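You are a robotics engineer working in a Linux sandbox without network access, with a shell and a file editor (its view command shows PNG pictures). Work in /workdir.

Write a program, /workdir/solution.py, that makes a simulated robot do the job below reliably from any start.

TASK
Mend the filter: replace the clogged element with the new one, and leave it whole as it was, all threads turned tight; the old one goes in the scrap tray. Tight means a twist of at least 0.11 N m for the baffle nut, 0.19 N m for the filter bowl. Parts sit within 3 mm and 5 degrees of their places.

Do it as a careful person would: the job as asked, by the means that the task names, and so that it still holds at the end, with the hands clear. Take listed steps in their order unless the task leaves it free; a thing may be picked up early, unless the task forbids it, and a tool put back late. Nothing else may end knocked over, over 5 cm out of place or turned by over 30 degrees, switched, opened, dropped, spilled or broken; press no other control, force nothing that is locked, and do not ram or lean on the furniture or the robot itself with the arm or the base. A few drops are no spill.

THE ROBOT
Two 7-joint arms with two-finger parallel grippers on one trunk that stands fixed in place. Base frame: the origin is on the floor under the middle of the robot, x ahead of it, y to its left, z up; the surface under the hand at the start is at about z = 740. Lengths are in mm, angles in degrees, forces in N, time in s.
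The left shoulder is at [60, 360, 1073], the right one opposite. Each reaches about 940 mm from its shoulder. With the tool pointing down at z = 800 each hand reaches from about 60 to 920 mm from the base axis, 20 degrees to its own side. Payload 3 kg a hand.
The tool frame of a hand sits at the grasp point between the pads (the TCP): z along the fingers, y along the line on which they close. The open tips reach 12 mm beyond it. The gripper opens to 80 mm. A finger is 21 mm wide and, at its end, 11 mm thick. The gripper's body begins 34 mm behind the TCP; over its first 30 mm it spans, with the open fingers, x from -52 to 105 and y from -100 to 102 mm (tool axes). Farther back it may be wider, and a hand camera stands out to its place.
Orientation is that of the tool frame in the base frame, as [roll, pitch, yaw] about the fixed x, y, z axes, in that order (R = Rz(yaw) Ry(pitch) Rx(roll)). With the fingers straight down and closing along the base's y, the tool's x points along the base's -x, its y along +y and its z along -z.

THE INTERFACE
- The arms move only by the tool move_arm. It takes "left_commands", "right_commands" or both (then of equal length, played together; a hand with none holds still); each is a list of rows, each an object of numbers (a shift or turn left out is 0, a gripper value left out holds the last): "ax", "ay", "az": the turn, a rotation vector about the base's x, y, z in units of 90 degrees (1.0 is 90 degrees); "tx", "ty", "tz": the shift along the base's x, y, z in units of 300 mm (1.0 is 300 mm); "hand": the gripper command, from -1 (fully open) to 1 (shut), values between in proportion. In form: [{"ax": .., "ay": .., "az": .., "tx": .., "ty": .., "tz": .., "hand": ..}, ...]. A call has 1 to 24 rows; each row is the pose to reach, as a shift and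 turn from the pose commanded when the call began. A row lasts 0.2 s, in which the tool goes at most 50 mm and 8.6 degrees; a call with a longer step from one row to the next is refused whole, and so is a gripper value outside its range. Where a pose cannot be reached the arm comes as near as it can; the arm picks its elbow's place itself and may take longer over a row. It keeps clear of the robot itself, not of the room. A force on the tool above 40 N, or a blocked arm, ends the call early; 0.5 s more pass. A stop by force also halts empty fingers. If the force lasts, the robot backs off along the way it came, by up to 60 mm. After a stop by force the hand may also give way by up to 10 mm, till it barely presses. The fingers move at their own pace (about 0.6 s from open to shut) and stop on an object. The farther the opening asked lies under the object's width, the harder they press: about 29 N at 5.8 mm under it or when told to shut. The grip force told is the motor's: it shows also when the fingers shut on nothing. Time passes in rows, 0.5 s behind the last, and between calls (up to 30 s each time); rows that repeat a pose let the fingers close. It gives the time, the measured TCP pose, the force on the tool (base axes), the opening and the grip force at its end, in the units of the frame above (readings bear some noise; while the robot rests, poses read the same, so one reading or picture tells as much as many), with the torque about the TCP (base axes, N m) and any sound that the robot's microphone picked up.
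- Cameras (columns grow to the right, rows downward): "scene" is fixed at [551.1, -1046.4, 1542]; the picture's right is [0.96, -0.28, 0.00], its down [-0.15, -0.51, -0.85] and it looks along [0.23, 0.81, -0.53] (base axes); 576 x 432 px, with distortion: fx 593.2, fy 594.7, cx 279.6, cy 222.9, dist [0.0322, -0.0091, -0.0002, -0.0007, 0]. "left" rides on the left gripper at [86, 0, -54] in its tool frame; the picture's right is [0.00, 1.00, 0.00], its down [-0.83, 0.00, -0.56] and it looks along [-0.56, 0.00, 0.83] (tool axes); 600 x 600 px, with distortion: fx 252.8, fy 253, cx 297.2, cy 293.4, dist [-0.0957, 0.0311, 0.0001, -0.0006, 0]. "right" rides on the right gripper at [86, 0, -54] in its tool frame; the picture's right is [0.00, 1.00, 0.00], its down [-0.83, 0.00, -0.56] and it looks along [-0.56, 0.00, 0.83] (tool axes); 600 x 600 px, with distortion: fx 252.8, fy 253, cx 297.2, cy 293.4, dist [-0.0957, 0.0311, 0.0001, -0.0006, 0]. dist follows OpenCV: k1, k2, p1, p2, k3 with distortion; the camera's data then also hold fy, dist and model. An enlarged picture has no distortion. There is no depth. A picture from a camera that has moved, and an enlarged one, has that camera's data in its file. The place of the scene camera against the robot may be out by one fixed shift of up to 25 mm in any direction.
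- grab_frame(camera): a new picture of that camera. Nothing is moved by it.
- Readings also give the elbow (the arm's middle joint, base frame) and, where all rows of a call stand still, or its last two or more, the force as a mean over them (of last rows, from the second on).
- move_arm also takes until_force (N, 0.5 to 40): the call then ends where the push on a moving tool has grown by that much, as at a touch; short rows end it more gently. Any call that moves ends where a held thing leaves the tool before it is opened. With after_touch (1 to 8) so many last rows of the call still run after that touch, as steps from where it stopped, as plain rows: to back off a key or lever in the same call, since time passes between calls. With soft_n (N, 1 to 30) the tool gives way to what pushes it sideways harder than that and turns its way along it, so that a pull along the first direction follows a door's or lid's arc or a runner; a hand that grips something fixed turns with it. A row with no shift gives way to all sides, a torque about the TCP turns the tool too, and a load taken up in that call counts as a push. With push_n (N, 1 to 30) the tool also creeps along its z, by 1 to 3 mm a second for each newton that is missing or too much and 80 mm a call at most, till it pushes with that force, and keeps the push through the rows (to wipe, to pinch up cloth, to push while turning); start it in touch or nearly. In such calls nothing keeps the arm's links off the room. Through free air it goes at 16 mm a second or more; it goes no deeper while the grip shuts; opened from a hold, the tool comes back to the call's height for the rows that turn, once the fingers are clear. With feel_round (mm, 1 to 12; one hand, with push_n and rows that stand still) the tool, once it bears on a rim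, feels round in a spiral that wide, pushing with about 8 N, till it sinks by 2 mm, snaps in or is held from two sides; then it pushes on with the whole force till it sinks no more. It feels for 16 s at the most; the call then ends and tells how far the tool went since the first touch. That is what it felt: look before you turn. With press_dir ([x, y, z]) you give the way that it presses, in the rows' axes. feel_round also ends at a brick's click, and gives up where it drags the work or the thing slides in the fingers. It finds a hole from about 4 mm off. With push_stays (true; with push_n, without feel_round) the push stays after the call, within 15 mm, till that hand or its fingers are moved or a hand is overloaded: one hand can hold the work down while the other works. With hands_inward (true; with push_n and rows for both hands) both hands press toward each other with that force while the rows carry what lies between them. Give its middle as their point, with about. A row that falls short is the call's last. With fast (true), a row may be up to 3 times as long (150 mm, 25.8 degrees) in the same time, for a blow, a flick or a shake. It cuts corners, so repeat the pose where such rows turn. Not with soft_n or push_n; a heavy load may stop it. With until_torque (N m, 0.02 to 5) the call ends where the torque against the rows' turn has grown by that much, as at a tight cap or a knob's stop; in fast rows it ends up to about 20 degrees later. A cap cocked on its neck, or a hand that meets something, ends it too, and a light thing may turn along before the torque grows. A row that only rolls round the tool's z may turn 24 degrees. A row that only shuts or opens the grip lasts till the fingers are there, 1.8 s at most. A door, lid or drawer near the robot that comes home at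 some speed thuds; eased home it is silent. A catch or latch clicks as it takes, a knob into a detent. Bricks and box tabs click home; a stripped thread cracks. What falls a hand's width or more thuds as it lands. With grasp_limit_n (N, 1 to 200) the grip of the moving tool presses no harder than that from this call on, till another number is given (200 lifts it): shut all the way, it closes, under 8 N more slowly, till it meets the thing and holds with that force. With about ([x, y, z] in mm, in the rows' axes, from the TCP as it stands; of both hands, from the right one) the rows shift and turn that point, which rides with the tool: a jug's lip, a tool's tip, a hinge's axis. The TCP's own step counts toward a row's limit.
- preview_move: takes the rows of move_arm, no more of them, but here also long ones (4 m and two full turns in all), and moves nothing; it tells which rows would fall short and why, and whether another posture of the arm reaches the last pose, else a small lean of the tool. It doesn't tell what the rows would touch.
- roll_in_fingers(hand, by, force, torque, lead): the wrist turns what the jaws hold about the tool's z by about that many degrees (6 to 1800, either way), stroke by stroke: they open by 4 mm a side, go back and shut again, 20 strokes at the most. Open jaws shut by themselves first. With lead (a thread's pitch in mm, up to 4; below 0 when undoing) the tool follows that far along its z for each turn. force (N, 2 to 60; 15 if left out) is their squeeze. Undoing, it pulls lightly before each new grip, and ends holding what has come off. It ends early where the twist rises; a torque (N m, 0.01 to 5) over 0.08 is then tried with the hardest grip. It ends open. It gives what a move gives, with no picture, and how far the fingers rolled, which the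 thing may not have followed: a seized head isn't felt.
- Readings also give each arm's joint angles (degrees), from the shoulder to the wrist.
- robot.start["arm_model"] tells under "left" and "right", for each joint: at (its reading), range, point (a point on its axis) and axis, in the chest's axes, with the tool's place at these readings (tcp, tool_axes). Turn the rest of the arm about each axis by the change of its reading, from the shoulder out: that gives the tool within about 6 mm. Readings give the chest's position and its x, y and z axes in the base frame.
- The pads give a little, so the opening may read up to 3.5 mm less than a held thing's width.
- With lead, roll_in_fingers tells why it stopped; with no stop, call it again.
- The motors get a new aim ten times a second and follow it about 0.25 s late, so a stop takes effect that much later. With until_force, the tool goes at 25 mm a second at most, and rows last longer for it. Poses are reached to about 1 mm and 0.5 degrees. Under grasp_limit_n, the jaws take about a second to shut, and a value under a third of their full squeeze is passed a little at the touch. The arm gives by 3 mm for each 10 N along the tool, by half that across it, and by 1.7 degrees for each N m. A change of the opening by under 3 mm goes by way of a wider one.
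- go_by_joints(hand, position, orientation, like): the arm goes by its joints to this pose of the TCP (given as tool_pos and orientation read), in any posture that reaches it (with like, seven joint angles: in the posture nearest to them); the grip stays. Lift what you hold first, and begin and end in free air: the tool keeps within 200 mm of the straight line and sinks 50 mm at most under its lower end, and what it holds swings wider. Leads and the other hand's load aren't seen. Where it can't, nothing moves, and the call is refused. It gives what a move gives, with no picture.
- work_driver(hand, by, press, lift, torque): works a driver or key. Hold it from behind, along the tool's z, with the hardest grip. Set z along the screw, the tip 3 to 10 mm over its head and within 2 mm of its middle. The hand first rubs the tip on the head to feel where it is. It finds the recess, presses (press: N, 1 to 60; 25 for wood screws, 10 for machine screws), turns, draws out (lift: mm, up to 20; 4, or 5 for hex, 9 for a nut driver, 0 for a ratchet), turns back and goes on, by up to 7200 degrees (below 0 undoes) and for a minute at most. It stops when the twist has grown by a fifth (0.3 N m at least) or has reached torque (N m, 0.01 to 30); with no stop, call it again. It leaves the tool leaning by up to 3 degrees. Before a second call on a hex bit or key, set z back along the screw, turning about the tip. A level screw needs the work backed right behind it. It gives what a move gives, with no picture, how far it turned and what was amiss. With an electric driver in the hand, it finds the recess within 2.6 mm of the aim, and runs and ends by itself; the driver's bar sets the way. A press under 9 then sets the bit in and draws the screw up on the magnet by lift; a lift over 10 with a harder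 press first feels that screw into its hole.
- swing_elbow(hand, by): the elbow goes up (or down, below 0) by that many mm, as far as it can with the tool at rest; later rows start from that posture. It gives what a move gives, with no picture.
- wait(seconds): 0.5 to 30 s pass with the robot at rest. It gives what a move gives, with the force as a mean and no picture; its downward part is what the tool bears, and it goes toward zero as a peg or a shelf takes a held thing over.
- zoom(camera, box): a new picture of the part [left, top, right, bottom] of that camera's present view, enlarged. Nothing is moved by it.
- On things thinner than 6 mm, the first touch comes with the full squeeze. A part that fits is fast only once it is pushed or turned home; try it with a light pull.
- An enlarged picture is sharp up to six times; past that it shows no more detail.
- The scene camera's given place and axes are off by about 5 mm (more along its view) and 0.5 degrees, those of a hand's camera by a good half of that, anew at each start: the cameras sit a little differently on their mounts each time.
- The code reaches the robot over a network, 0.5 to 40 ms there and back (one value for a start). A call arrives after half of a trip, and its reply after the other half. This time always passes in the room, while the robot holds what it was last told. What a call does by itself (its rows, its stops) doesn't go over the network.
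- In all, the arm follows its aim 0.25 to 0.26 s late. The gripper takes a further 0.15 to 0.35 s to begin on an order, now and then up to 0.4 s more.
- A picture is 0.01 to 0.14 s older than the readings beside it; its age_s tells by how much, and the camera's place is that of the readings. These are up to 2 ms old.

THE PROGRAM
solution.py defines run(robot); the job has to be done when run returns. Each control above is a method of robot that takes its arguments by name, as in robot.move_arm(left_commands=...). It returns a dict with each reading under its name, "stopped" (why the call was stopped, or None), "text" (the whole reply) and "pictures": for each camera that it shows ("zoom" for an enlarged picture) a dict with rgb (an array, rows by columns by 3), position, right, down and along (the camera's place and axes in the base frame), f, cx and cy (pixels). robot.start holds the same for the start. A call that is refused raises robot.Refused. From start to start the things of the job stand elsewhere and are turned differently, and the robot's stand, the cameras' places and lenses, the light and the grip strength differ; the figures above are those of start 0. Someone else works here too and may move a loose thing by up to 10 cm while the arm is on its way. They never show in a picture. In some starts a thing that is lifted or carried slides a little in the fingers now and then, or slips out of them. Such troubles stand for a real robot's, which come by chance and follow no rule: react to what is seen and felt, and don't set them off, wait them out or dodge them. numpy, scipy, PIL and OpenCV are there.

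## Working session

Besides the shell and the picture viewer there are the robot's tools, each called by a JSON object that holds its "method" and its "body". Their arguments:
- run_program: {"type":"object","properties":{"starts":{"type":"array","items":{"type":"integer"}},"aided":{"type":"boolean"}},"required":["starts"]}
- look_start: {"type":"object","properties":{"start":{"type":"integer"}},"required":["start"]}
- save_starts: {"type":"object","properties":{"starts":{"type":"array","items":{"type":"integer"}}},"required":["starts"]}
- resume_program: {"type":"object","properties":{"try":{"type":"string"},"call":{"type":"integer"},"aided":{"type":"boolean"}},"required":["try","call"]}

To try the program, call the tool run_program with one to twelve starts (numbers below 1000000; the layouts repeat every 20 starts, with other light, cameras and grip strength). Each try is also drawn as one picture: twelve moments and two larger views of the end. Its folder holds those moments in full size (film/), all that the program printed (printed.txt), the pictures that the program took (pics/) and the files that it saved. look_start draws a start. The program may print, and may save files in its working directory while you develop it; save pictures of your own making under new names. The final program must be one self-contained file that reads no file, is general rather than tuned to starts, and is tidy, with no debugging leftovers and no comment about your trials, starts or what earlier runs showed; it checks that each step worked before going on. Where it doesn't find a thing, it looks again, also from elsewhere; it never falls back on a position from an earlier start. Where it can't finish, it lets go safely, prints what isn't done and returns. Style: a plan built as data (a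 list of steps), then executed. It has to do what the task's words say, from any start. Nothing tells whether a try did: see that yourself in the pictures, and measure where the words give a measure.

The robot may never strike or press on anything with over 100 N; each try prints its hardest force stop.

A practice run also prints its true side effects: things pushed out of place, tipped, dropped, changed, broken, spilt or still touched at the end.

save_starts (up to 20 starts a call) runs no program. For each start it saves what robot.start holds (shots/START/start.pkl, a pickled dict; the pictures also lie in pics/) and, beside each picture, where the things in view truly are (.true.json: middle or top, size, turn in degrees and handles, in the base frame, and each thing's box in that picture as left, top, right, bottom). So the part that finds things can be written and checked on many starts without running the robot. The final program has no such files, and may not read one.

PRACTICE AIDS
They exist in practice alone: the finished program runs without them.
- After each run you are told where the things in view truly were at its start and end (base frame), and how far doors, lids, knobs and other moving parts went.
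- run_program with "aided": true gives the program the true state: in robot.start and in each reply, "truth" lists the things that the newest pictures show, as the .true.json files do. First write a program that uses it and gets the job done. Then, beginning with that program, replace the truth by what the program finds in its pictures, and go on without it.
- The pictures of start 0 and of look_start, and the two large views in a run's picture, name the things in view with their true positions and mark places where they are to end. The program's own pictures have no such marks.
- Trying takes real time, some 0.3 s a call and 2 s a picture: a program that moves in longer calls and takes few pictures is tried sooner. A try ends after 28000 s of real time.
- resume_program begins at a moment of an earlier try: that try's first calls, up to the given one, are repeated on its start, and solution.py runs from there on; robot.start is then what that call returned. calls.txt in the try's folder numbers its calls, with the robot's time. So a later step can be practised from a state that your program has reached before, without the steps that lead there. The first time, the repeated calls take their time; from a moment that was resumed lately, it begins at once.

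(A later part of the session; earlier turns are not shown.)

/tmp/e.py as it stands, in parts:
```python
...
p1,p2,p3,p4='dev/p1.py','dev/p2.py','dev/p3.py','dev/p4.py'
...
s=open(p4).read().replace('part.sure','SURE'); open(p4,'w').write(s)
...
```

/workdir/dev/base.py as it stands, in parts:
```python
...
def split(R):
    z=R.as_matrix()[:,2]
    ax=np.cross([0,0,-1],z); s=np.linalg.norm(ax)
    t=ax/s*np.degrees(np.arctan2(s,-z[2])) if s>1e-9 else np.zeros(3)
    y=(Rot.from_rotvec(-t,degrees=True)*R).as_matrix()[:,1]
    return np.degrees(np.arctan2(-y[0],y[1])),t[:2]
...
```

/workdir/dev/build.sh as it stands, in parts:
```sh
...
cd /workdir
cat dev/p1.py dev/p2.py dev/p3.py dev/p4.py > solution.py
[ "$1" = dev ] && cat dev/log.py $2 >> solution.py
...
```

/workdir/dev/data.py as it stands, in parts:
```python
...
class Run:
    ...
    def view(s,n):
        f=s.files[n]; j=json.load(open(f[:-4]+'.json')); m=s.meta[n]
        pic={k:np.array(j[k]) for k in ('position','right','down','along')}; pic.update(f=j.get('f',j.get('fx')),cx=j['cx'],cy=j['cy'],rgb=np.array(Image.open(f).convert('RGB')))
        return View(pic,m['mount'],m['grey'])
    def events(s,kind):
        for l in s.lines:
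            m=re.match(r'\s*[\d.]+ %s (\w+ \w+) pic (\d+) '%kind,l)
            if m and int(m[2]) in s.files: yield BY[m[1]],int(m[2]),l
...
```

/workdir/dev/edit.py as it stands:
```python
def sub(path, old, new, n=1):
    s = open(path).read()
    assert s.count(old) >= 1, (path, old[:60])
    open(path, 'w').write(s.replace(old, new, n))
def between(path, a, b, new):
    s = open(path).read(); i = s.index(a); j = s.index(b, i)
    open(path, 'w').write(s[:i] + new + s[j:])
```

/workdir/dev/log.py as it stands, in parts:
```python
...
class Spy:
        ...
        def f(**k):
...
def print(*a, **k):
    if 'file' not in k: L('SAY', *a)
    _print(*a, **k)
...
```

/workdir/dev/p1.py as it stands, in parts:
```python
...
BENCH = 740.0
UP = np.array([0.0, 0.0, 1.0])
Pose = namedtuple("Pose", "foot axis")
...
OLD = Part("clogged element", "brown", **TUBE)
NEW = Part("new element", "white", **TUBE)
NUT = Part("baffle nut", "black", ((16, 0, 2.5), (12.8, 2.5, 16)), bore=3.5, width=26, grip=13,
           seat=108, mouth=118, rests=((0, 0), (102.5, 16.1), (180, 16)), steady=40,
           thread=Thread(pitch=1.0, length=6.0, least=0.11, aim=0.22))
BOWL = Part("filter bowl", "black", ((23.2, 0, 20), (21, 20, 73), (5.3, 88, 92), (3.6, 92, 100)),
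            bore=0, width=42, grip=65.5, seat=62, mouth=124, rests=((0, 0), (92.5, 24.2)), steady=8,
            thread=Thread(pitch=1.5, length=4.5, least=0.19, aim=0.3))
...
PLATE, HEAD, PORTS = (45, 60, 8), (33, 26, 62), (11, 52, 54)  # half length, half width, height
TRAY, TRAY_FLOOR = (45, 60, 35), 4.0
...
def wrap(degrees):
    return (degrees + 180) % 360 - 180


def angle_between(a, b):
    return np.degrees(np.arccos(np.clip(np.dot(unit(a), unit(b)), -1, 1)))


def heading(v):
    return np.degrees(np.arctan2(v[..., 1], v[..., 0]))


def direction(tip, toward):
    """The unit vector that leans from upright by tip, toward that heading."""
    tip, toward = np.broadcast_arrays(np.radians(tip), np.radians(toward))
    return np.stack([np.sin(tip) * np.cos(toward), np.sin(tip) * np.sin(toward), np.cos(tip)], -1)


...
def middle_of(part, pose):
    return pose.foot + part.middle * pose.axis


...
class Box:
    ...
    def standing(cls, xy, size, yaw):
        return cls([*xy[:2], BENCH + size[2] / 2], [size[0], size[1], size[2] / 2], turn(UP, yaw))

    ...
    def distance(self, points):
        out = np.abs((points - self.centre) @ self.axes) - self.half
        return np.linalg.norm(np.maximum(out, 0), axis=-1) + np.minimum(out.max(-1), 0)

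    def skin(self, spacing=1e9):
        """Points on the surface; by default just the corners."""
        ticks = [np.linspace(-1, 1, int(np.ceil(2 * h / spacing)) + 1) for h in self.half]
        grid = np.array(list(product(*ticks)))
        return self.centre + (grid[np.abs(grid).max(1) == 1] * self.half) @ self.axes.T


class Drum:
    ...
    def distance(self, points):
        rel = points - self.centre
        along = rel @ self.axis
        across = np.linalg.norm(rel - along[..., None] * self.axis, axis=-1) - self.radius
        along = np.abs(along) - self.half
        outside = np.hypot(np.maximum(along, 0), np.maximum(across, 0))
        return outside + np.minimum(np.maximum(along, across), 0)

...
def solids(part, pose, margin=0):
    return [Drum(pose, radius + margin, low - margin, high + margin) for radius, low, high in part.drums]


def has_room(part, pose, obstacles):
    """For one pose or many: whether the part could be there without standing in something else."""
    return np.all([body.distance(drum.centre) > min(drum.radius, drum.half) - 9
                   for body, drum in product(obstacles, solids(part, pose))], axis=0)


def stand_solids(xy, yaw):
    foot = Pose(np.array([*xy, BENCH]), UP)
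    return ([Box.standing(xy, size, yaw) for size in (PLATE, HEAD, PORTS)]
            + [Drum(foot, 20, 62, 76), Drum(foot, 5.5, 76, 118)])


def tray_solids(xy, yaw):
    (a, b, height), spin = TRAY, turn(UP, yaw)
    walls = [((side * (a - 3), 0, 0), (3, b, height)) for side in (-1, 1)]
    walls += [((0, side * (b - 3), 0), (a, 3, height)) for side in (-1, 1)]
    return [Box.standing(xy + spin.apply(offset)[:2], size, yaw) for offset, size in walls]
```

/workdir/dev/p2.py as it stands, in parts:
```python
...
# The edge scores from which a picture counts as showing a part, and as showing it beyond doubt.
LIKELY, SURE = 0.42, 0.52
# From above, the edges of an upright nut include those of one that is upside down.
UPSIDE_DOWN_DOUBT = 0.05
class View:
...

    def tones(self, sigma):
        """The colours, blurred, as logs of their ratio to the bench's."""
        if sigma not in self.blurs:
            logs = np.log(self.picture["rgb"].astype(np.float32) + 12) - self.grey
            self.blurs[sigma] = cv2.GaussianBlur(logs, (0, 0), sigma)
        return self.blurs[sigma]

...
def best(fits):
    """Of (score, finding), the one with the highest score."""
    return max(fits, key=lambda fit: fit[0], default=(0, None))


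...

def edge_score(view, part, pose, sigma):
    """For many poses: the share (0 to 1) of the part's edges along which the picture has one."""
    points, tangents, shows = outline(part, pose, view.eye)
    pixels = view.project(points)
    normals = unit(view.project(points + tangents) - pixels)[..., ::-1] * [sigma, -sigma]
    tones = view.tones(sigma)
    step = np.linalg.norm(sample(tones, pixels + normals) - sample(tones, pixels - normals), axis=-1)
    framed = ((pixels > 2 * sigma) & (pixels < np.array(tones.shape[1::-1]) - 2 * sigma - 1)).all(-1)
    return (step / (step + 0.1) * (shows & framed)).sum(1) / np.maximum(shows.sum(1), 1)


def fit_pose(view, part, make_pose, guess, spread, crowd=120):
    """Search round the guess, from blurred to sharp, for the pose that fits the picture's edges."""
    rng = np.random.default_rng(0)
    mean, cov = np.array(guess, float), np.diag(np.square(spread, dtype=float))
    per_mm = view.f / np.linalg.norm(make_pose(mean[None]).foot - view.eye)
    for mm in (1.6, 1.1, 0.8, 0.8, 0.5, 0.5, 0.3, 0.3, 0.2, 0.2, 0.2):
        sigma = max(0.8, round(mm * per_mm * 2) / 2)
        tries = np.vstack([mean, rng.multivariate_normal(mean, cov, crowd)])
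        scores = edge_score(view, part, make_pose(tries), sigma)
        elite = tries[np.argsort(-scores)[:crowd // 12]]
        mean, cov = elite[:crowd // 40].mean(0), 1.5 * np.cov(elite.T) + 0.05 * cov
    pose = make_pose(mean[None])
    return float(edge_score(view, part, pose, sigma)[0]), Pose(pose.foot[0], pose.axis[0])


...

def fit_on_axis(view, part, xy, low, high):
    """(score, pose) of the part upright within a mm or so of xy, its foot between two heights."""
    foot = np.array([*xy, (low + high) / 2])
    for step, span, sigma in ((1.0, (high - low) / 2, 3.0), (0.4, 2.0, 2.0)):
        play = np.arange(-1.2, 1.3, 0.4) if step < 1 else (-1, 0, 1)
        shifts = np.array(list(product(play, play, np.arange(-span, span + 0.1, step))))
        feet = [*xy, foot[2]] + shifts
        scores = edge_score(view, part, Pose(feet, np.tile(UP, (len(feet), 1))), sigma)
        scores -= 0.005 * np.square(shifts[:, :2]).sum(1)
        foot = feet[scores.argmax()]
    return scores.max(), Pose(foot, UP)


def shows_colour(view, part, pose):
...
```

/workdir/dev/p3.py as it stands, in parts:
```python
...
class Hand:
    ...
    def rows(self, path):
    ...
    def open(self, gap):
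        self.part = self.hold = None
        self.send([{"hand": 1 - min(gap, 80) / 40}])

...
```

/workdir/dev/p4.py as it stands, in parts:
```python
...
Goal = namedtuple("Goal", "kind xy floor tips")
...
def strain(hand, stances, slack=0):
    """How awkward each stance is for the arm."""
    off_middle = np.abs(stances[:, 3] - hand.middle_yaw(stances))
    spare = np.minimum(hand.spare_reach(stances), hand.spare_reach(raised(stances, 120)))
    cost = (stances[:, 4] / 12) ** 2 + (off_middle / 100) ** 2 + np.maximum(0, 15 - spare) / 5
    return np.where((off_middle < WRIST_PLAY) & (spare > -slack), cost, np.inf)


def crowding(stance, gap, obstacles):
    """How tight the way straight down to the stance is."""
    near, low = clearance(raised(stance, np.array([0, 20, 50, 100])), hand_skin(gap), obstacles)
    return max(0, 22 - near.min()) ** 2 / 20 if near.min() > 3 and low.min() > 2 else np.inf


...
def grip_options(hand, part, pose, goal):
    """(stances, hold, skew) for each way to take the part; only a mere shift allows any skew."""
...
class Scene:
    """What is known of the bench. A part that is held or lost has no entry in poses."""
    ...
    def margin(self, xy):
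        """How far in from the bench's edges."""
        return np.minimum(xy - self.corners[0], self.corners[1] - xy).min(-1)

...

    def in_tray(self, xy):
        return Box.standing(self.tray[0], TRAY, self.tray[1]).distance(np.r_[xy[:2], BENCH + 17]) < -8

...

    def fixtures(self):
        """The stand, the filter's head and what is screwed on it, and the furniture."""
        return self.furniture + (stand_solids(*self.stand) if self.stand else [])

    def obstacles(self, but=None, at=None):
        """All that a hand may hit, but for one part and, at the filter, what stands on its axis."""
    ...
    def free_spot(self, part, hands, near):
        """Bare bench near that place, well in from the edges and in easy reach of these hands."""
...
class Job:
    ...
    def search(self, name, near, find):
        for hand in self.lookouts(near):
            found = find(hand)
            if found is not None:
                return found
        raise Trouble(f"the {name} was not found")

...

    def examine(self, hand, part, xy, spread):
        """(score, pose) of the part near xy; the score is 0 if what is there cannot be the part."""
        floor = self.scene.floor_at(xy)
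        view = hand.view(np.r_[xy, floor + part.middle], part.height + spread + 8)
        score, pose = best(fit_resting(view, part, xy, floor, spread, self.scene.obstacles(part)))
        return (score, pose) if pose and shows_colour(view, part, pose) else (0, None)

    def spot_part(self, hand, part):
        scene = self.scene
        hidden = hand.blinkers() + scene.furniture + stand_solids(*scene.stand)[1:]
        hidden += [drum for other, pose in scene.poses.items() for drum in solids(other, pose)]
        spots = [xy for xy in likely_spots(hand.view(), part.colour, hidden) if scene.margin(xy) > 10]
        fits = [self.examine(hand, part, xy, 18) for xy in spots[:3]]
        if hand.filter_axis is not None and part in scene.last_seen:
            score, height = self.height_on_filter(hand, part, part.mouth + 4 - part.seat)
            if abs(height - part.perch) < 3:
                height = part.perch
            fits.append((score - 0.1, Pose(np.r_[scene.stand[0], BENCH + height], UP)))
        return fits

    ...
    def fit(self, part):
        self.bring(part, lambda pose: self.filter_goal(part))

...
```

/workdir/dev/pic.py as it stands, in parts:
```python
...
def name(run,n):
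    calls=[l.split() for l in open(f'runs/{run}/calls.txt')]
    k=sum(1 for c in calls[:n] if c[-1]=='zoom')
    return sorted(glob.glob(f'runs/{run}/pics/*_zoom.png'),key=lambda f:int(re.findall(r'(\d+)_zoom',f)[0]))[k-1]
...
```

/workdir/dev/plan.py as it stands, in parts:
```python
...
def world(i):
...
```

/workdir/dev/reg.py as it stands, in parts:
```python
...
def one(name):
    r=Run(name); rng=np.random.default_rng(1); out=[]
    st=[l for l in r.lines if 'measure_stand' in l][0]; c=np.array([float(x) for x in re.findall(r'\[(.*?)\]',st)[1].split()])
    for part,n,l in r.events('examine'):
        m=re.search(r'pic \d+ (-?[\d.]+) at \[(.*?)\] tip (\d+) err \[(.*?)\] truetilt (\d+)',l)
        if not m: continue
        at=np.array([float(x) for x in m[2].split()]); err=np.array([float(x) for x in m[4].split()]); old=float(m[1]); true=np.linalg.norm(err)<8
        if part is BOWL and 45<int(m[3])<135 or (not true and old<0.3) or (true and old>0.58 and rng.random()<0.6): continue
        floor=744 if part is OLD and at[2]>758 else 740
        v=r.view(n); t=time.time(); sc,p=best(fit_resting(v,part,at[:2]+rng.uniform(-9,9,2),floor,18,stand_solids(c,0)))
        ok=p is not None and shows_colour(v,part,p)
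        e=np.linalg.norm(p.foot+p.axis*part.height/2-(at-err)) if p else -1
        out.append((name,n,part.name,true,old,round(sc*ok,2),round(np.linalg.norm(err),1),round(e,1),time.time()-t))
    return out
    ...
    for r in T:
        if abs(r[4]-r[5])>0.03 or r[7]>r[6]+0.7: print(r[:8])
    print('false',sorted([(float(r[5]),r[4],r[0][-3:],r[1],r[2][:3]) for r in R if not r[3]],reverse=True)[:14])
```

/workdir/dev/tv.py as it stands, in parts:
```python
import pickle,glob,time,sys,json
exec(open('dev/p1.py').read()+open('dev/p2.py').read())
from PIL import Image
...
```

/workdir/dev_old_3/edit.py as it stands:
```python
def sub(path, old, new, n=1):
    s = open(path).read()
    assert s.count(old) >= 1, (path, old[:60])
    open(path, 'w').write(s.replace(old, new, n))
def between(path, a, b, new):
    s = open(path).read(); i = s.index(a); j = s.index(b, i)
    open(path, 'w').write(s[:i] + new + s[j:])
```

View /workdir/pics/z.png

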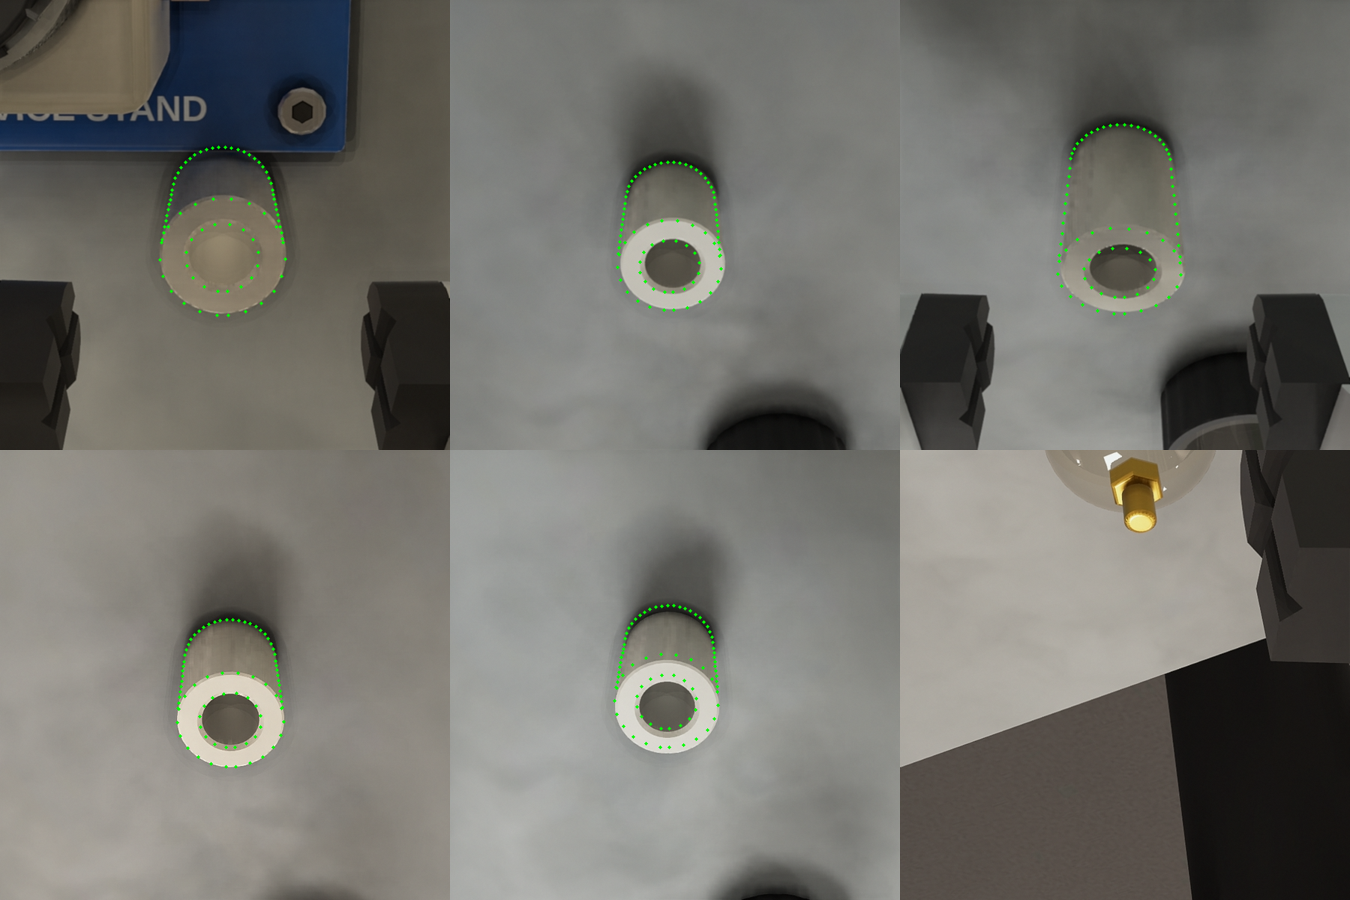

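```bash
cd /workdir && python3 - <<'E'
exec(open('dev/edit.py').read())
between('dev/p2.py','def fit_pose','def fit_on_axis','''def refine(view, part, make_pose, guess, step, crowd=120):
    """Search round the guess, from blurred to sharp, for the pose that fits the picture's edges."""
    rng = np.random.default_rng(0)
    mean, cov = np.array(guess, float), np.diag([0.7 * step, 0.7 * step, 8.0]) ** 2
    for mm in np.geomspace(step / 2, 0.2, round(3 * step)):
        tries = np.vstack([mean, rng.multivariate_normal(mean, cov, crowd)])
        elite = tries[np.argsort(-edge_score(view, part, make_pose(tries), mm))[:crowd // 12]]
        mean, cov = elite[:crowd // 40].mean(0), 1.5 * np.cov(elite.T) + 0.05 * cov
    pose = make_pose(mean[None])
    return edge_score(view, part, pose, 0.2)[0], Pose(pose.foot[0], pose.axis[0])


def fit_resting(view, part, xy, floor, spread, obstacles):
    """(score, pose) for each way the part may rest, its thick end's middle within spread of xy."""
    for tip, height in part.rests:
        def make_pose(rows):
            axis = direction(tip, rows[:, 2])
            feet = np.c_[rows[:, :2] - part.middle * axis[:, :2], np.full(len(rows), floor + height)]
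            return Pose(feet, axis)

        lying = 0 < tip < 180
        step = 3 if lying else 1.5
        ticks = np.arange(-spread, spread + 1, step)
        headings = np.arange(0, 180 if tip == 90 else 360, 12) if lying else [0]
        grid = np.array(list(product(xy[0] + ticks, xy[1] + ticks, headings)))
        poses = make_pose(grid)
        scores = edge_score(view, part, poses, step / 2) * has_room(part, poses, obstacles)
        for _ in range(3):
            guess = grid[scores.argmax()]
            score, pose = refine(view, part, make_pose, guess, step)
            if has_room(part, pose, obstacles):
                yield score - UPSIDE_DOWN_DOUBT * (tip == 180), pose
            if lying:
                scores[np.abs(wrap(grid[:, 2] - guess[2])) < 40] = 0
            else:
                scores[np.linalg.norm(grid - guess, axis=1) < 4] = 0


''')
sub('dev/p2.py','''def edge_score(view, part, pose, sigma):
    """For many poses: the share (0 to 1) of the part's edges along which the picture has one."""
''','''def edge_score(view, part, pose, blur):
    """For many poses: the share of the part's edges along which the picture, blurred by so many
    mm, has an edge."""
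    sigma = max(0.8, round(2 * blur * view.f / np.linalg.norm(pose.foot.mean(0) - view.eye)) / 2)
''')
E
sed -n '/^def fit_on_axis/,/^def shows/p' dev/p2.py; python3 - <<'E'
exec(open('/workdir/dev/data.py').read())
r=Run('021_start220')
for part,n,l in r.events('height_on_filter'):
    v=r.view(n); print(part.name,n,v.f/np.linalg.norm([765,-100,740+part.seat]-v.eye))
E
```

```text
def fit_on_axis(view, part, xy, low, high):
    """(score, pose) of the part upright within a mm or so of xy, its foot between two heights."""
    foot = np.array([*xy, (low + high) / 2])
    for step, span, sigma in ((1.0, (high - low) / 2, 3.0), (0.4, 2.0, 2.0)):
        play = np.arange(-1.2, 1.3, 0.4) if step < 1 else (-1, 0, 1)
        shifts = np.array(list(product(play, play, np.arange(-span, span + 0.1, step))))
        feet = [*xy, foot[2]] + shifts
        scores = edge_score(view, part, Pose(feet, np.tile(UP, (len(feet), 1))), sigma)
        scores -= 0.005 * np.square(shifts[:, :2]).sum(1)
        foot = feet[scores.argmax()]
    return scores.max(), Pose(foot, UP)


def shows_colour(view, part, pose):
filter bowl 25 2.3315857886584532
baffle nut 64 5.225658283939592
new element 175 4.358394085197801
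baffle nut 192 4.925666103241321
baffle nut 200 5.239515523340131
baffle nut 253 5.235321524925999
filter bowl 277 2.3243877347153132
filter bowl 308 2.3295434330521196
```

```bash
cd /workdir && python3 - <<'E'
exec(open('dev/edit.py').read())
sub('dev/p2.py','''def edge_score(view, part, pose, blur):
    """For many poses: the share of the part's edges along which the picture, blurred by so many
    mm, has an edge."""
    sigma = max(0.8, round(2 * blur * view.f / np.linalg.norm(pose.foot.mean(0) - view.eye)) / 2)
''','''def edge_score(view, part, pose, sigma):
    """For many poses: the share (0 to 1) of the part's edges along which the picture has one."""
''')
sub('dev/p2.py','''    def tones(self, sigma):''','''    def sigma_for(self, mm, pose):
        """The blur, in half pixels, that matches so many mm at that pose's distance."""
        return max(0.8, round(2 * mm * self.f / np.linalg.norm(pose.foot[0] - self.eye)) / 2)

    def tones(self, sigma):''')
sub('dev/p2.py','''        elite = tries[np.argsort(-edge_score(view, part, make_pose(tries), mm))[:crowd // 12]]
''','''        poses = make_pose(tries)
        scores = edge_score(view, part, poses, view.sigma_for(mm, poses))
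        elite = tries[np.argsort(-scores)[:crowd // 12]]
''')
sub('dev/p2.py','''    return edge_score(view, part, pose, 0.2)[0], Pose''','''    score = edge_score(view, part, pose, view.sigma_for(0.2, pose))[0]
    return score, Pose''')
sub('dev/p2.py','''        scores = edge_score(view, part, poses, step / 2) * has_room(part, poses, obstacles)
''','''        scores = edge_score(view, part, poses, view.sigma_for(step / 2, poses))
        scores *= has_room(part, poses, obstacles)
''')
sub('dev/p2.py','round(3 * step))','4 + round(2 * step))')
sub('dev/reg.py',"print(r[:8])","print(*r[:8])")
sub('dev/reg.py',"old>0.58 and rng.random()<0.6","old>0.58 and part is not NEW and rng.random()<0.6")
E
time python3 dev/reg.py '021*' '017*'
```

```text
181 true; mean time 1.5568849272452867
021_start213 105 baffle nut True 0.69 0.72 0.4 0.3
021_start213 145 new element True 0.55 0.64 0.5 0.3
021_start213 147 new element True 0.57 0.0 0.6 23.6
021_start214 47 filter bowl True 0.64 0.68 0.6 0.3
021_start214 103 baffle nut True 0.66 0.72 0.8 0.7
021_start214 139 new element True 0.59 0.67 0.8 1.4
021_start215 135 new element True 0.4 0.68 4.5 0.3
021_start215 147 new element True 0.6 0.63 0.5 0.4
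021_start217 9 new element True 0.59 0.66 1.3 1.4
021_start217 181 baffle nut True 0.65 0.68 0.9 1.4
021_start217 215 new element True 0.67 0.71 0.8 0.7
021_start219 103 baffle nut True 0.64 0.69 0.2 0.4
021_start219 176 baffle nut True 0.65 0.69 1.2 0.5
021_start220 147 new element True 0.43 0.64 4.6 0.7
021_start220 151 new element True 0.44 0.63 4.6 0.6
021_start222 135 new element True 0.39 0.62 4.7 1.7
021_start222 178 baffle nut True 0.63 0.7 0.8 1.6
021_start223 159 baffle nut True 0.59 0.71 1.1 0.7
021_start224 165 baffle nut True 0.6 0.63 0.2 1.0
021_start224 170 baffle nut True 0.58 0.66 1.0 0.3
017_start200 109 baffle nut True 0.61 0.67 1.3 0.9
017_start200 220 baffle nut True 0.61 0.71 0.6 1.0
017_start201 135 clogged element True 0.64 0.69 0.4 0.6
017_start201 141 new element True 0.6 0.64 0.5 0.3
017_start201 179 baffle nut True 0.6 0.68 1.5 0.7
017_start202 10 new element True 0.63 0.67 0.9 0.8
017_start203 213 baffle nut True 0.62 0.73 0.4 0.3
017_start204 112 baffle nut True 0.57 0.63 1.5 0.1
017_start204 177 new element True 0.59 0.68 1.5 1.0
017_start204 205 baffle nut True 0.64 0.68 0.8 0.7
017_start204 226 baffle nut True 0.58 0.63 0.8 0.4
017_start205 114 baffle nut True 0.59 0.67 0.6 1.3
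017_start206 106 baffle nut True 0.69 0.72 0.9 0.6
017_start206 171 baffle nut True 0.53 0.74 1.7 1.1
017_start206 181 baffle nut True 0.66 0.77 1.1 1.2
017_start208 99 baffle nut True 0.64 0.68 0.1 0.3
017_start208 137 new element True 0.63 0.66 1.5 1.3
017_start208 165 baffle nut True 0.65 0.68 0.4 0.5
017_start209 114 baffle nut True 0.6 0.66 0.4 0.2
017_start212 111 baffle nut True 0.65 0.69 2.1 1.6
false [(0.68, 0.67, '204', 9, 'new'), (0.61, 0.61, '204', 255, 'baf'), (0.57, 0.52, '211', 70, 'baf'), (0.52, 0.46, '216', 180, 'new'), (0.52, 0.39, '215', 140, 'new'), (0.51, 0.46, '216', 192, 'new'), (0.49, 0.46, '216', 219, 'new'), (0.48, 0.51, '201', 14, 'new'), (0.46, 0.46, '216', 214, 'new'), (0.45, 0.45, '204', 157, 'new'), (0.42, 0.35, '200', 9, 'new'), (0.42, 0.31, '203', 11, 'new'), (0.4, 0.41, '204', 150, 'new'), (0.4, 0.3, '200', 162, 'new')]
real	2m47.593s
user	5m15.433s
sys	0m7.035s
```

```bash
cd /workdir && python3 - <<'E'
exec(open('dev/edit.py').read())
sub('dev/p1.py','''    def skin(self, spacing=1e9):
        """Points on the surface''','''    def covers(self, xy, inset=0):
        """For an upright box: whether that place lies under it, by so much or more."""
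        return (np.abs((xy - self.centre[:2]) @ self.axes[:2, :2]) < self.half[:2] - inset).all(-1)

    def skin(self, spacing=1e9):
        """Points on the surface''')
between('dev/p4.py','    def in_tray','    def fixtures','''    def in_tray(self, place):
        return Box.standing(self.tray[0], TRAY, self.tray[1]).covers(place[..., :2], 8)

    def floor_at(self, xy):
        on_plate = Box.standing(self.stand[0], PLATE, self.stand[1]).covers(xy)
        return BENCH + PLATE[2] * on_plate + TRAY_FLOOR * self.in_tray(xy)

''')
between('dev/p4.py','    def examine','    def spot_part','''    def examine(self, hand, part, xy, spread):
        """(score, pose) of the part near xy; the score is 0 if what is there cannot be the part."""
        view = hand.view(np.r_[xy, BENCH + part.middle], part.height + spread + 8)
        fits = fit_resting(view, part, xy, spread, self.scene.floor_at, self.scene.obstacles(part))
        return best(fit for fit in fits if shows_colour(view, part, fit[1]))

''')
sub('dev/p2.py','xy, floor, spread, obstacles):','xy, spread, floor_at, obstacles):')
sub('dev/p2.py','np.full(len(rows), floor + height)]','floor_at(rows[:, :2]) + height]')
sub('dev/p2.py','0.42, 0.52','0.42, 0.55')
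sub('dev/reg.py','''sc,p=best(fit_resting(v,part,at[:2]+rng.uniform(-9,9,2),floor,18,stand_solids(c,0)))''','''S=Scene(); S.stand=(c,0); S.tray=(c+[40,220],0); sc,p=best(f for f in fit_resting(v,part,at[:2]+rng.uniform(-9,9,2),18,S.floor_at,stand_solids(c,0)) if shows_colour(v,part,f[1]))''')
sub('dev/reg.py',"abs(r[4]-r[5])>0.03 or","r[4]-r[5]>0.02 or r[5]<0.58 or")
E
time python3 dev/reg.py '021*' '017*'; python3 dev/plan2.py 0 120 | tail -32
```

```text
181 true; mean time 1.9969573307495851
021_start213 147 new element True 0.57 0.57 0.6 0.7
021_start218 144 new element True 0.52 0.52 0.9 1.0
021_start220 153 new element True 0.5 0.51 0.5 0.6
021_start220 159 new element True 0.54 0.56 0.6 0.7
021_start222 178 baffle nut True 0.63 0.7 0.8 1.6
021_start224 165 baffle nut True 0.6 0.63 0.2 1.0
017_start200 148 new element True 0.56 0.56 1.3 1.3
017_start205 114 baffle nut True 0.59 0.67 0.6 1.3
017_start206 146 new element True 0.57 0.57 0.1 0.1
017_start212 146 new element True 0.57 0.57 1.7 1.7
false [(0.68, 0.67, '204', 9, 'new'), (0.59, 0.61, '204', 255, 'baf'), (0.52, 0.39, '215', 140, 'new'), (0.5, 0.46, '216', 192, 'new'), (0.49, 0.51, '201', 14, 'new'), (0.49, 0.46, '216', 219, 'new'), (0.49, 0.46, '216', 180, 'new'), (0.49, 0.31, '203', 11, 'new'), (0.46, 0.46, '216', 214, 'new'), (0.45, 0.47, '204', 159, 'new'), (0.45, 0.45, '204', 157, 'new'), (0.42, 0.52, '211', 70, 'baf'), (0.42, 0.35, '200', 9, 'new'), (0.41, 0.45, '206', 12, 'new')]
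Still running in the background as job /tmp/bash_jobs.1000/79788e89bb6a (pid 3790).
real	3m35.404s
user	6m31.818s
sys	0m10.070s
```

```bash
cd /workdir; cat /tmp/bash_jobs.1000/79788e89bb6a/rc 2>/dev/null; tail -35 /tmp/bash_jobs.1000/79788e89bb6a/stdout; ps aux | grep plan2 | head -3
```

```text
0
017_start206 146 new element True 0.57 0.57 0.1 0.1
017_start212 146 new element True 0.57 0.57 1.7 1.7
false [(0.68, 0.67, '204', 9, 'new'), (0.59, 0.61, '204', 255, 'baf'), (0.52, 0.39, '215', 140, 'new'), (0.5, 0.46, '216', 192, 'new'), (0.49, 0.51, '201', 14, 'new'), (0.49, 0.46, '216', 219, 'new'), (0.49, 0.46, '216', 180, 'new'), (0.49, 0.31, '203', 11, 'new'), (0.46, 0.46, '216', 214, 'new'), (0.45, 0.47, '204', 159, 'new'), (0.45, 0.45, '204', 157, 'new'), (0.42, 0.52, '211', 70, 'baf'), (0.42, 0.35, '200', 9, 'new'), (0.41, 0.45, '206', 12, 'new')]
 15 filter bowl  92 rel [-143.  -94.] h -154 y -50: r40/0>st-44 t8 | r0/0>fi0 t0 1s
 16 new element   0 rel [-59.  63.] h    0 y -100: r-8/0>fi-8 t0 2s
 17 filter bowl   0 rel [110.  34.] h -180 y 50: l24/0>st24 t0 | l0/0>fi0 t0 1s
28 of 120
  0 new element  90 rel [130.  95.] h -164 y -100: FAIL 7s
  3 filter bowl  92 rel [332.  23.] h -173 y -150: FAIL 2s
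  9 filter bowl  92 rel [ 66. 114.] h  -30 y -150: FAIL 2s
 14 baffle nut  180 rel [ 70. -98.] h -107 y -100: FAIL 4s
 24 new element  90 rel [135.  34.] h -153 y 50: FAIL 6s
 25 baffle nut  102 rel [104. -54.] h   43 y -100: FAIL 4s
 27 filter bowl  92 rel [125.  78.] h   43 y 0: FAIL 1s
 34 new element   0 rel [48. 64.] h    0 y -100: FAIL 3s
 37 baffle nut  102 rel [ 90. -46.] h   24 y 50: FAIL 3s
 38 baffle nut  180 rel [145.  14.] h  -24 y -100: FAIL 1s
 42 new element  90 rel [  30. -104.] h  -50 y 0: FAIL 7s
 44 baffle nut  180 rel [145.  10.] h  146 y 50: FAIL 1s
 45 filter bowl  92 rel [ 84. -15.] h  -79 y -100: FAIL 2s
 49 baffle nut  102 rel [ 57. 138.] h  141 y -150: FAIL 4s
 57 filter bowl  92 rel [133.  16.] h   56 y 50: FAIL 2s
 63 filter bowl  92 rel [141.  20.] h  148 y -150: FAIL 2s
 68 baffle nut  180 rel [187.  86.] h -117 y 0: FAIL 0s
 74 baffle nut  180 rel [-23. -86.] h -171 y -100: FAIL 4s
 79 baffle nut  102 rel [ 62. -73.] h  -27 y -50: FAIL 5s
 80 baffle nut  180 rel [ 96. -41.] h   13 y -100: FAIL 2s
 81 filter bowl  92 rel [57. 78.] h  -31 y -250: FAIL 2s
 87 filter bowl  92 rel [82.  4.] h  -96 y 0: FAIL 2s
 91 baffle nut  102 rel [12. 72.] h  -65 y -50: FAIL 6s
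 94 new element   0 rel [101.  51.] h -180 y -100: FAIL 1s
 97 baffle nut  102 rel [-26. 116.] h -172 y 50: FAIL 6s
104 baffle nut  180 rel [218. -28.] h -127 y 50: FAIL 1s
106 new element   0 rel [88. 32.] h    0 y 0: FAIL 1s
109 baffle nut  102 rel [ 83. 112.] h  -89 y -150: FAIL 4s
agent     3835  0.0  0.0   4320  2664 ?        S    19:01   0:00 grep plan2
```

```bash
cd /workdir && cat > dev/slips.py <<'E'
import re,glob,sys,numpy as np
np.set_printoptions(suppress=True,precision=0)
V=lambda s:np.array([float(x) for x in s.replace(',',' ').split()])
for pat in sys.argv[1:]:
  for f in sorted(glob.glob(f'runs/{pat}/log.txt')):
    L=open(f).read().split('\n')
    for i,l in enumerate(L):
        m=re.search(r'SAY (.*): the (\w+ \w+) slipped',l)
        if not m or 'FORCED' in L[i-1]: continue
        mv=[x for x in L[:i] if '   . ' in x]; P=lambda x:V(re.search(r'\[([-\d., ]+)\] \[',x)[1])
        shut=[x for x in mv if 'H1.00' in x][-1]
        end=None
        for x in L[i:]:
            k=re.search(r'examine %s pic \d+ \S+ at \[(.*?)\] tip \d+ err \[(.*?)\] truetilt (\d+)'%m[2],x)
            if k: end=(V(k[1])-V(k[2]),k[3]); break
        print(f[5:-8],m[2][:8],'|',m[1][:12],'from',P(mv[-2]),'at',P(mv[-1]),'t since shut %.1f'%(float(l.split()[0])-float(shut.split()[0])),(re.search(r'row \d+',mv[-1]) or ['-'])[0],'end',end)
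E
python3 dev/slips.py '01[3-9]*' '02*'
```

```text
015_start42 baffle n | put the baff from [ 759. -286.  890.] at [763. -97. 890.] t since shut 4.9 row 8 end (array([ 760., -211.,  748.]), '0')
015_start46 baffle n | put the baff from [ 804. -314.  882.] at [764.  -1. 888.] t since shut 5.9 row 11 end (array([ 777., -108.,  748.]), '0')
015_start46 baffle n | put the baff from [ 776. -108.  757.] at [ 775. -109.  875.] t since shut 2.4 - end (array([800., -72., 752.]), '19')
015_start55 filter b | set the filt from [764. -53. 946.] at [ 720. -206.  944.] t since shut 11.8 row 18 end (array([ 692., -244.,  762.]), '93')
015_start57 filter b | set the filt from [766.  50. 947.] at [670. 197. 947.] t since shut 12.2 row 16 end (array([648., 245., 762.]), '93')
015_start57 filter b | set the filt from [670. -76. 930.] at [669. 101. 930.] t since shut 7.7 row 15 end (array([663.,  41., 790.]), '0')
015_start57 new elem | put the new  from [758. -32. 764.] at [757. -33. 874.] t since shut 2.9 row 8 end (array([755., -51., 752.]), '90')
015_start65 filter b | set the filt from [ 765. -100.  882.] at [ 765. -100.  948.] t since shut 8.2 row 5 end (array([ 765., -100.,  857.]), '0')
015_start65 filter b | put the filt from [ 684. -329.  945.] at [ 767. -100.  946.] t since shut 6.8 row 9 end (array([ 596., -144.,  762.]), '93')
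017_start200 new elem | put the new  from [ 835. -290.  764.] at [ 835. -289.  881.] t since shut 2.6 - end (array([ 848., -305.,  752.]), '90')
017_start206 filter b | set the filt from [766.   1. 944.] at [ 670. -134.  945.] t since shut 14.0 row 18 end (array([ 685., -112.,  790.]), '0')
017_start206 baffle n | set the baff from [764.  -0. 888.] at [ 789. -207.  878.] t since shut 10.0 row 14 end (array([ 780., -135.,  748.]), '0')
017_start210 filter b | set the filt from [ 714. -228.  922.] at [ 714. -228.  849.] t since shut 12.6 row 6 end (array([ 692., -281.,  762.]), '93')
017_start210 filter b | set the filt from [ 685. -294.  883.] at [662. -25. 883.] t since shut 5.4 row 11 end (array([ -97., -457.,   22.]), '93')
021_start214 filter b | set the filt from [ 765. -100.  891.] at [ 702. -250.  860.] t since shut 12.3 row 23 end (array([ 716., -214.,  790.]), '0')
021_start216 new elem | put the new  from [ 642. -329.  764.] at [ 725. -173.  852.] t since shut 3.4 row 12 end (array([ 742., -364.,  756.]), '180')
021_start217 filter b | set the filt from [766.  50. 893.] at [686. 171. 872.] t since shut 11.2 row 19 end (array([697., 171., 762.]), '93')
021_start217 filter b | set the filt from [692. 183. 764.] at [679. 190. 813.] t since shut 2.4 row 8 end (array([699., 174., 762.]), '93')
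021_start217 baffle n | put the baff from [668. -76. 757.] at [738.  20. 885.] t since shut 3.0 row 11 end (array([694., -40., 748.]), '0')
021_start219 filter b | put the filt from [ 758. -208.  809.] at [ 762. -116.  917.] t since shut 2.9 row 10 end (array([ 838., -204.,  762.]), '93')
```

```bash
cd /workdir && cat > dev/plan3.py <<'E'
exec(open('/workdir/dev/plan2.py').read().split("def one")[0])
def setup(seed):
    rng=np.random.default_rng(seed); j,c=world(seed%20); s=j.scene
    p,rest=((NEW,1),(NUT,1),(NUT,2),(BOWL,1),(NEW,0),(BOWL,0))[seed%6]
    for q in (BOWL,NUT,OLD,NEW): s.poses.pop(q)
    if p is not BOWL: s.poses[BOWL]=Pose(np.r_[s.free_spot(BOWL,[j.worker],c),BENCH],UP)
    while True:
        xy=c+rng.normal(0,100,2); tip,z=p.rests[rest]; ax=direction(tip,rng.uniform(0,360))
        pose=Pose(np.r_[xy-p.height/2*ax[:2],s.floor_at(xy)+z],ax)
        pts=np.concatenate([d.skin(8) for d in solids(p,pose)])
        if min(b.distance(pts).min() for b in s.obstacles())>-0.5 and s.margin(xy)>0: break
    return j,c,p,pose
def why(seed):
    j,c,p,pose=setup(seed); s=j.scene; g=Goal('shift',c,BENCH,(0,)); mid=middle_of(p,pose)
    groups=dict(board=s.furniture,stand=stand_solids(*s.stand),tray=tray_solids(*s.tray),bowl=solids(BOWL,s.poses[BOWL]) if p is not BOWL else [])
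    opts=[st for h in j.hands for sts,hold,sk in grip_options(h,p,pose,g) for st,k in zip(sts,strain(h,sts)) if k<np.inf]
    opts=opts[::max(1,len(opts)//300)]
    free={k:np.array([crowding(st,p.opening,b)<np.inf for st in opts],bool) for k,b in groups.items()}
    ok=lambda skip:int(np.all([v for k,v in free.items() if k!=skip],0).sum()) if opts else 0
    return '%3d %-8s tip %3d at %s rel %s h %4d reach %3d all %d without %s'%(seed,p.name[:8],angle_between(pose.axis,UP),mid[:2],mid[:2]-c,heading(pose.axis),len(opts),ok(''),{k:ok(k) for k in free if ok(k)})
if __name__=='__main__':
    from multiprocessing import Pool
    with Pool() as P: print('\n'.join(P.map(why,[int(a) for a in sys.argv[1:]],1)))
E
time python3 dev/plan3.py 0 3 9 14 24 25 27 34 37 38 42 44 45 49 57 63 68 74 79 80 81 87 91 94 97 104 106 109
```

```text
  0 new elem tip  90 at [895.  -5.] rel [130.  95.] h -164 reach   0 all 0 without {}
  3 filter b tip  92 at [1137. -123.] rel [372.  27.] h -173 reach   0 all 0 without {}
  9 filter b tip  92 at [796. -15.] rel [ 31. 135.] h  -30 reach  43 all 0 without {'tray': 1}
 14 baffle n tip 179 at [ 835. -198.] rel [ 70. -98.] h -107 reach 198 all 0 without {'stand': 8, 'bowl': 38}
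 24 new elem tip  90 at [900.  84.] rel [135.  34.] h -153 reach  12 all 0 without {'stand': 6}
 25 baffle n tip 102 at [ 869. -154.] rel [104. -54.] h   43 reach  58 all 0 without {'board': 1, 'stand': 6}
 27 filter b tip  92 at [862.  50.] rel [97. 50.] h   43 reach   2 all 0 without {}
 34 new elem tip   0 at [813. -36.] rel [48. 64.] h    0 reach 166 all 0 without {'stand': 72}
 37 baffle n tip 102 at [855.   4.] rel [ 90. -46.] h   24 reach  33 all 0 without {'stand': 14}
 38 baffle n tip 179 at [910. -86.] rel [145.  14.] h  -24 reach   0 all 0 without {}
 42 new elem tip  90 at [ 795. -104.] rel [  30. -104.] h  -50 reach 339 all 0 without {'bowl': 58}
 44 baffle n tip 179 at [910.  60.] rel [145.  10.] h  146 reach   0 all 0 without {}
 45 filter b tip  92 at [842. -76.] rel [77. 24.] h  -79 reach   4 all 0 without {}
 49 baffle n tip 102 at [822. -12.] rel [ 57. 138.] h  141 reach  99 all 0 without {'tray': 17}
 57 filter b tip  92 at [876.  33.] rel [111. -17.] h   56 reach   0 all 0 without {}
 63 filter b tip  92 at [ 940. -150.] rel [175.  -0.] h  148 reach   6 all 0 without {'stand': 3}
 68 baffle n tip 179 at [952.  86.] rel [187.  86.] h -117 reach   0 all 0 without {}
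 74 baffle n tip 179 at [ 742. -186.] rel [-23. -86.] h -171 reach 350 all 0 without {'stand': 69, 'bowl': 34}
 79 baffle n tip 102 at [ 827. -123.] rel [ 62. -73.] h  -27 reach 102 all 0 without {'stand': 7}
 80 baffle n tip 179 at [ 861. -141.] rel [ 96. -41.] h   13 reach  91 all 0 without {'stand': 41}
 81 filter b tip  92 at [ 788. -152.] rel [23. 98.] h  -31 reach  70 all 0 without {'stand': 37}
 87 filter b tip  92 at [852.  43.] rel [87. 43.] h  -96 reach   4 all 0 without {}
 91 baffle n tip 102 at [777.  22.] rel [12. 72.] h  -65 reach 195 all 0 without {'stand': 111, 'tray': 1}
 94 new elem tip   0 at [866. -49.] rel [101.  51.] h -180 reach  40 all 0 without {'stand': 19}
 97 baffle n tip 102 at [739. 166.] rel [-26. 116.] h -172 reach 250 all 0 without {'stand': 12, 'tray': 1, 'bowl': 31}
104 baffle n tip 179 at [983.  22.] rel [218. -28.] h -127 reach   0 all 0 without {}
106 new elem tip   0 at [853.  32.] rel [88. 32.] h    0 reach  58 all 0 without {'stand': 34}
109 baffle n tip 102 at [848. -38.] rel [ 83. 112.] h  -89 reach  45 all 0 without {'stand': 1, 'tray': 1}
real	0m53.535s
user	1m39.891s
sys	0m1.041s
```

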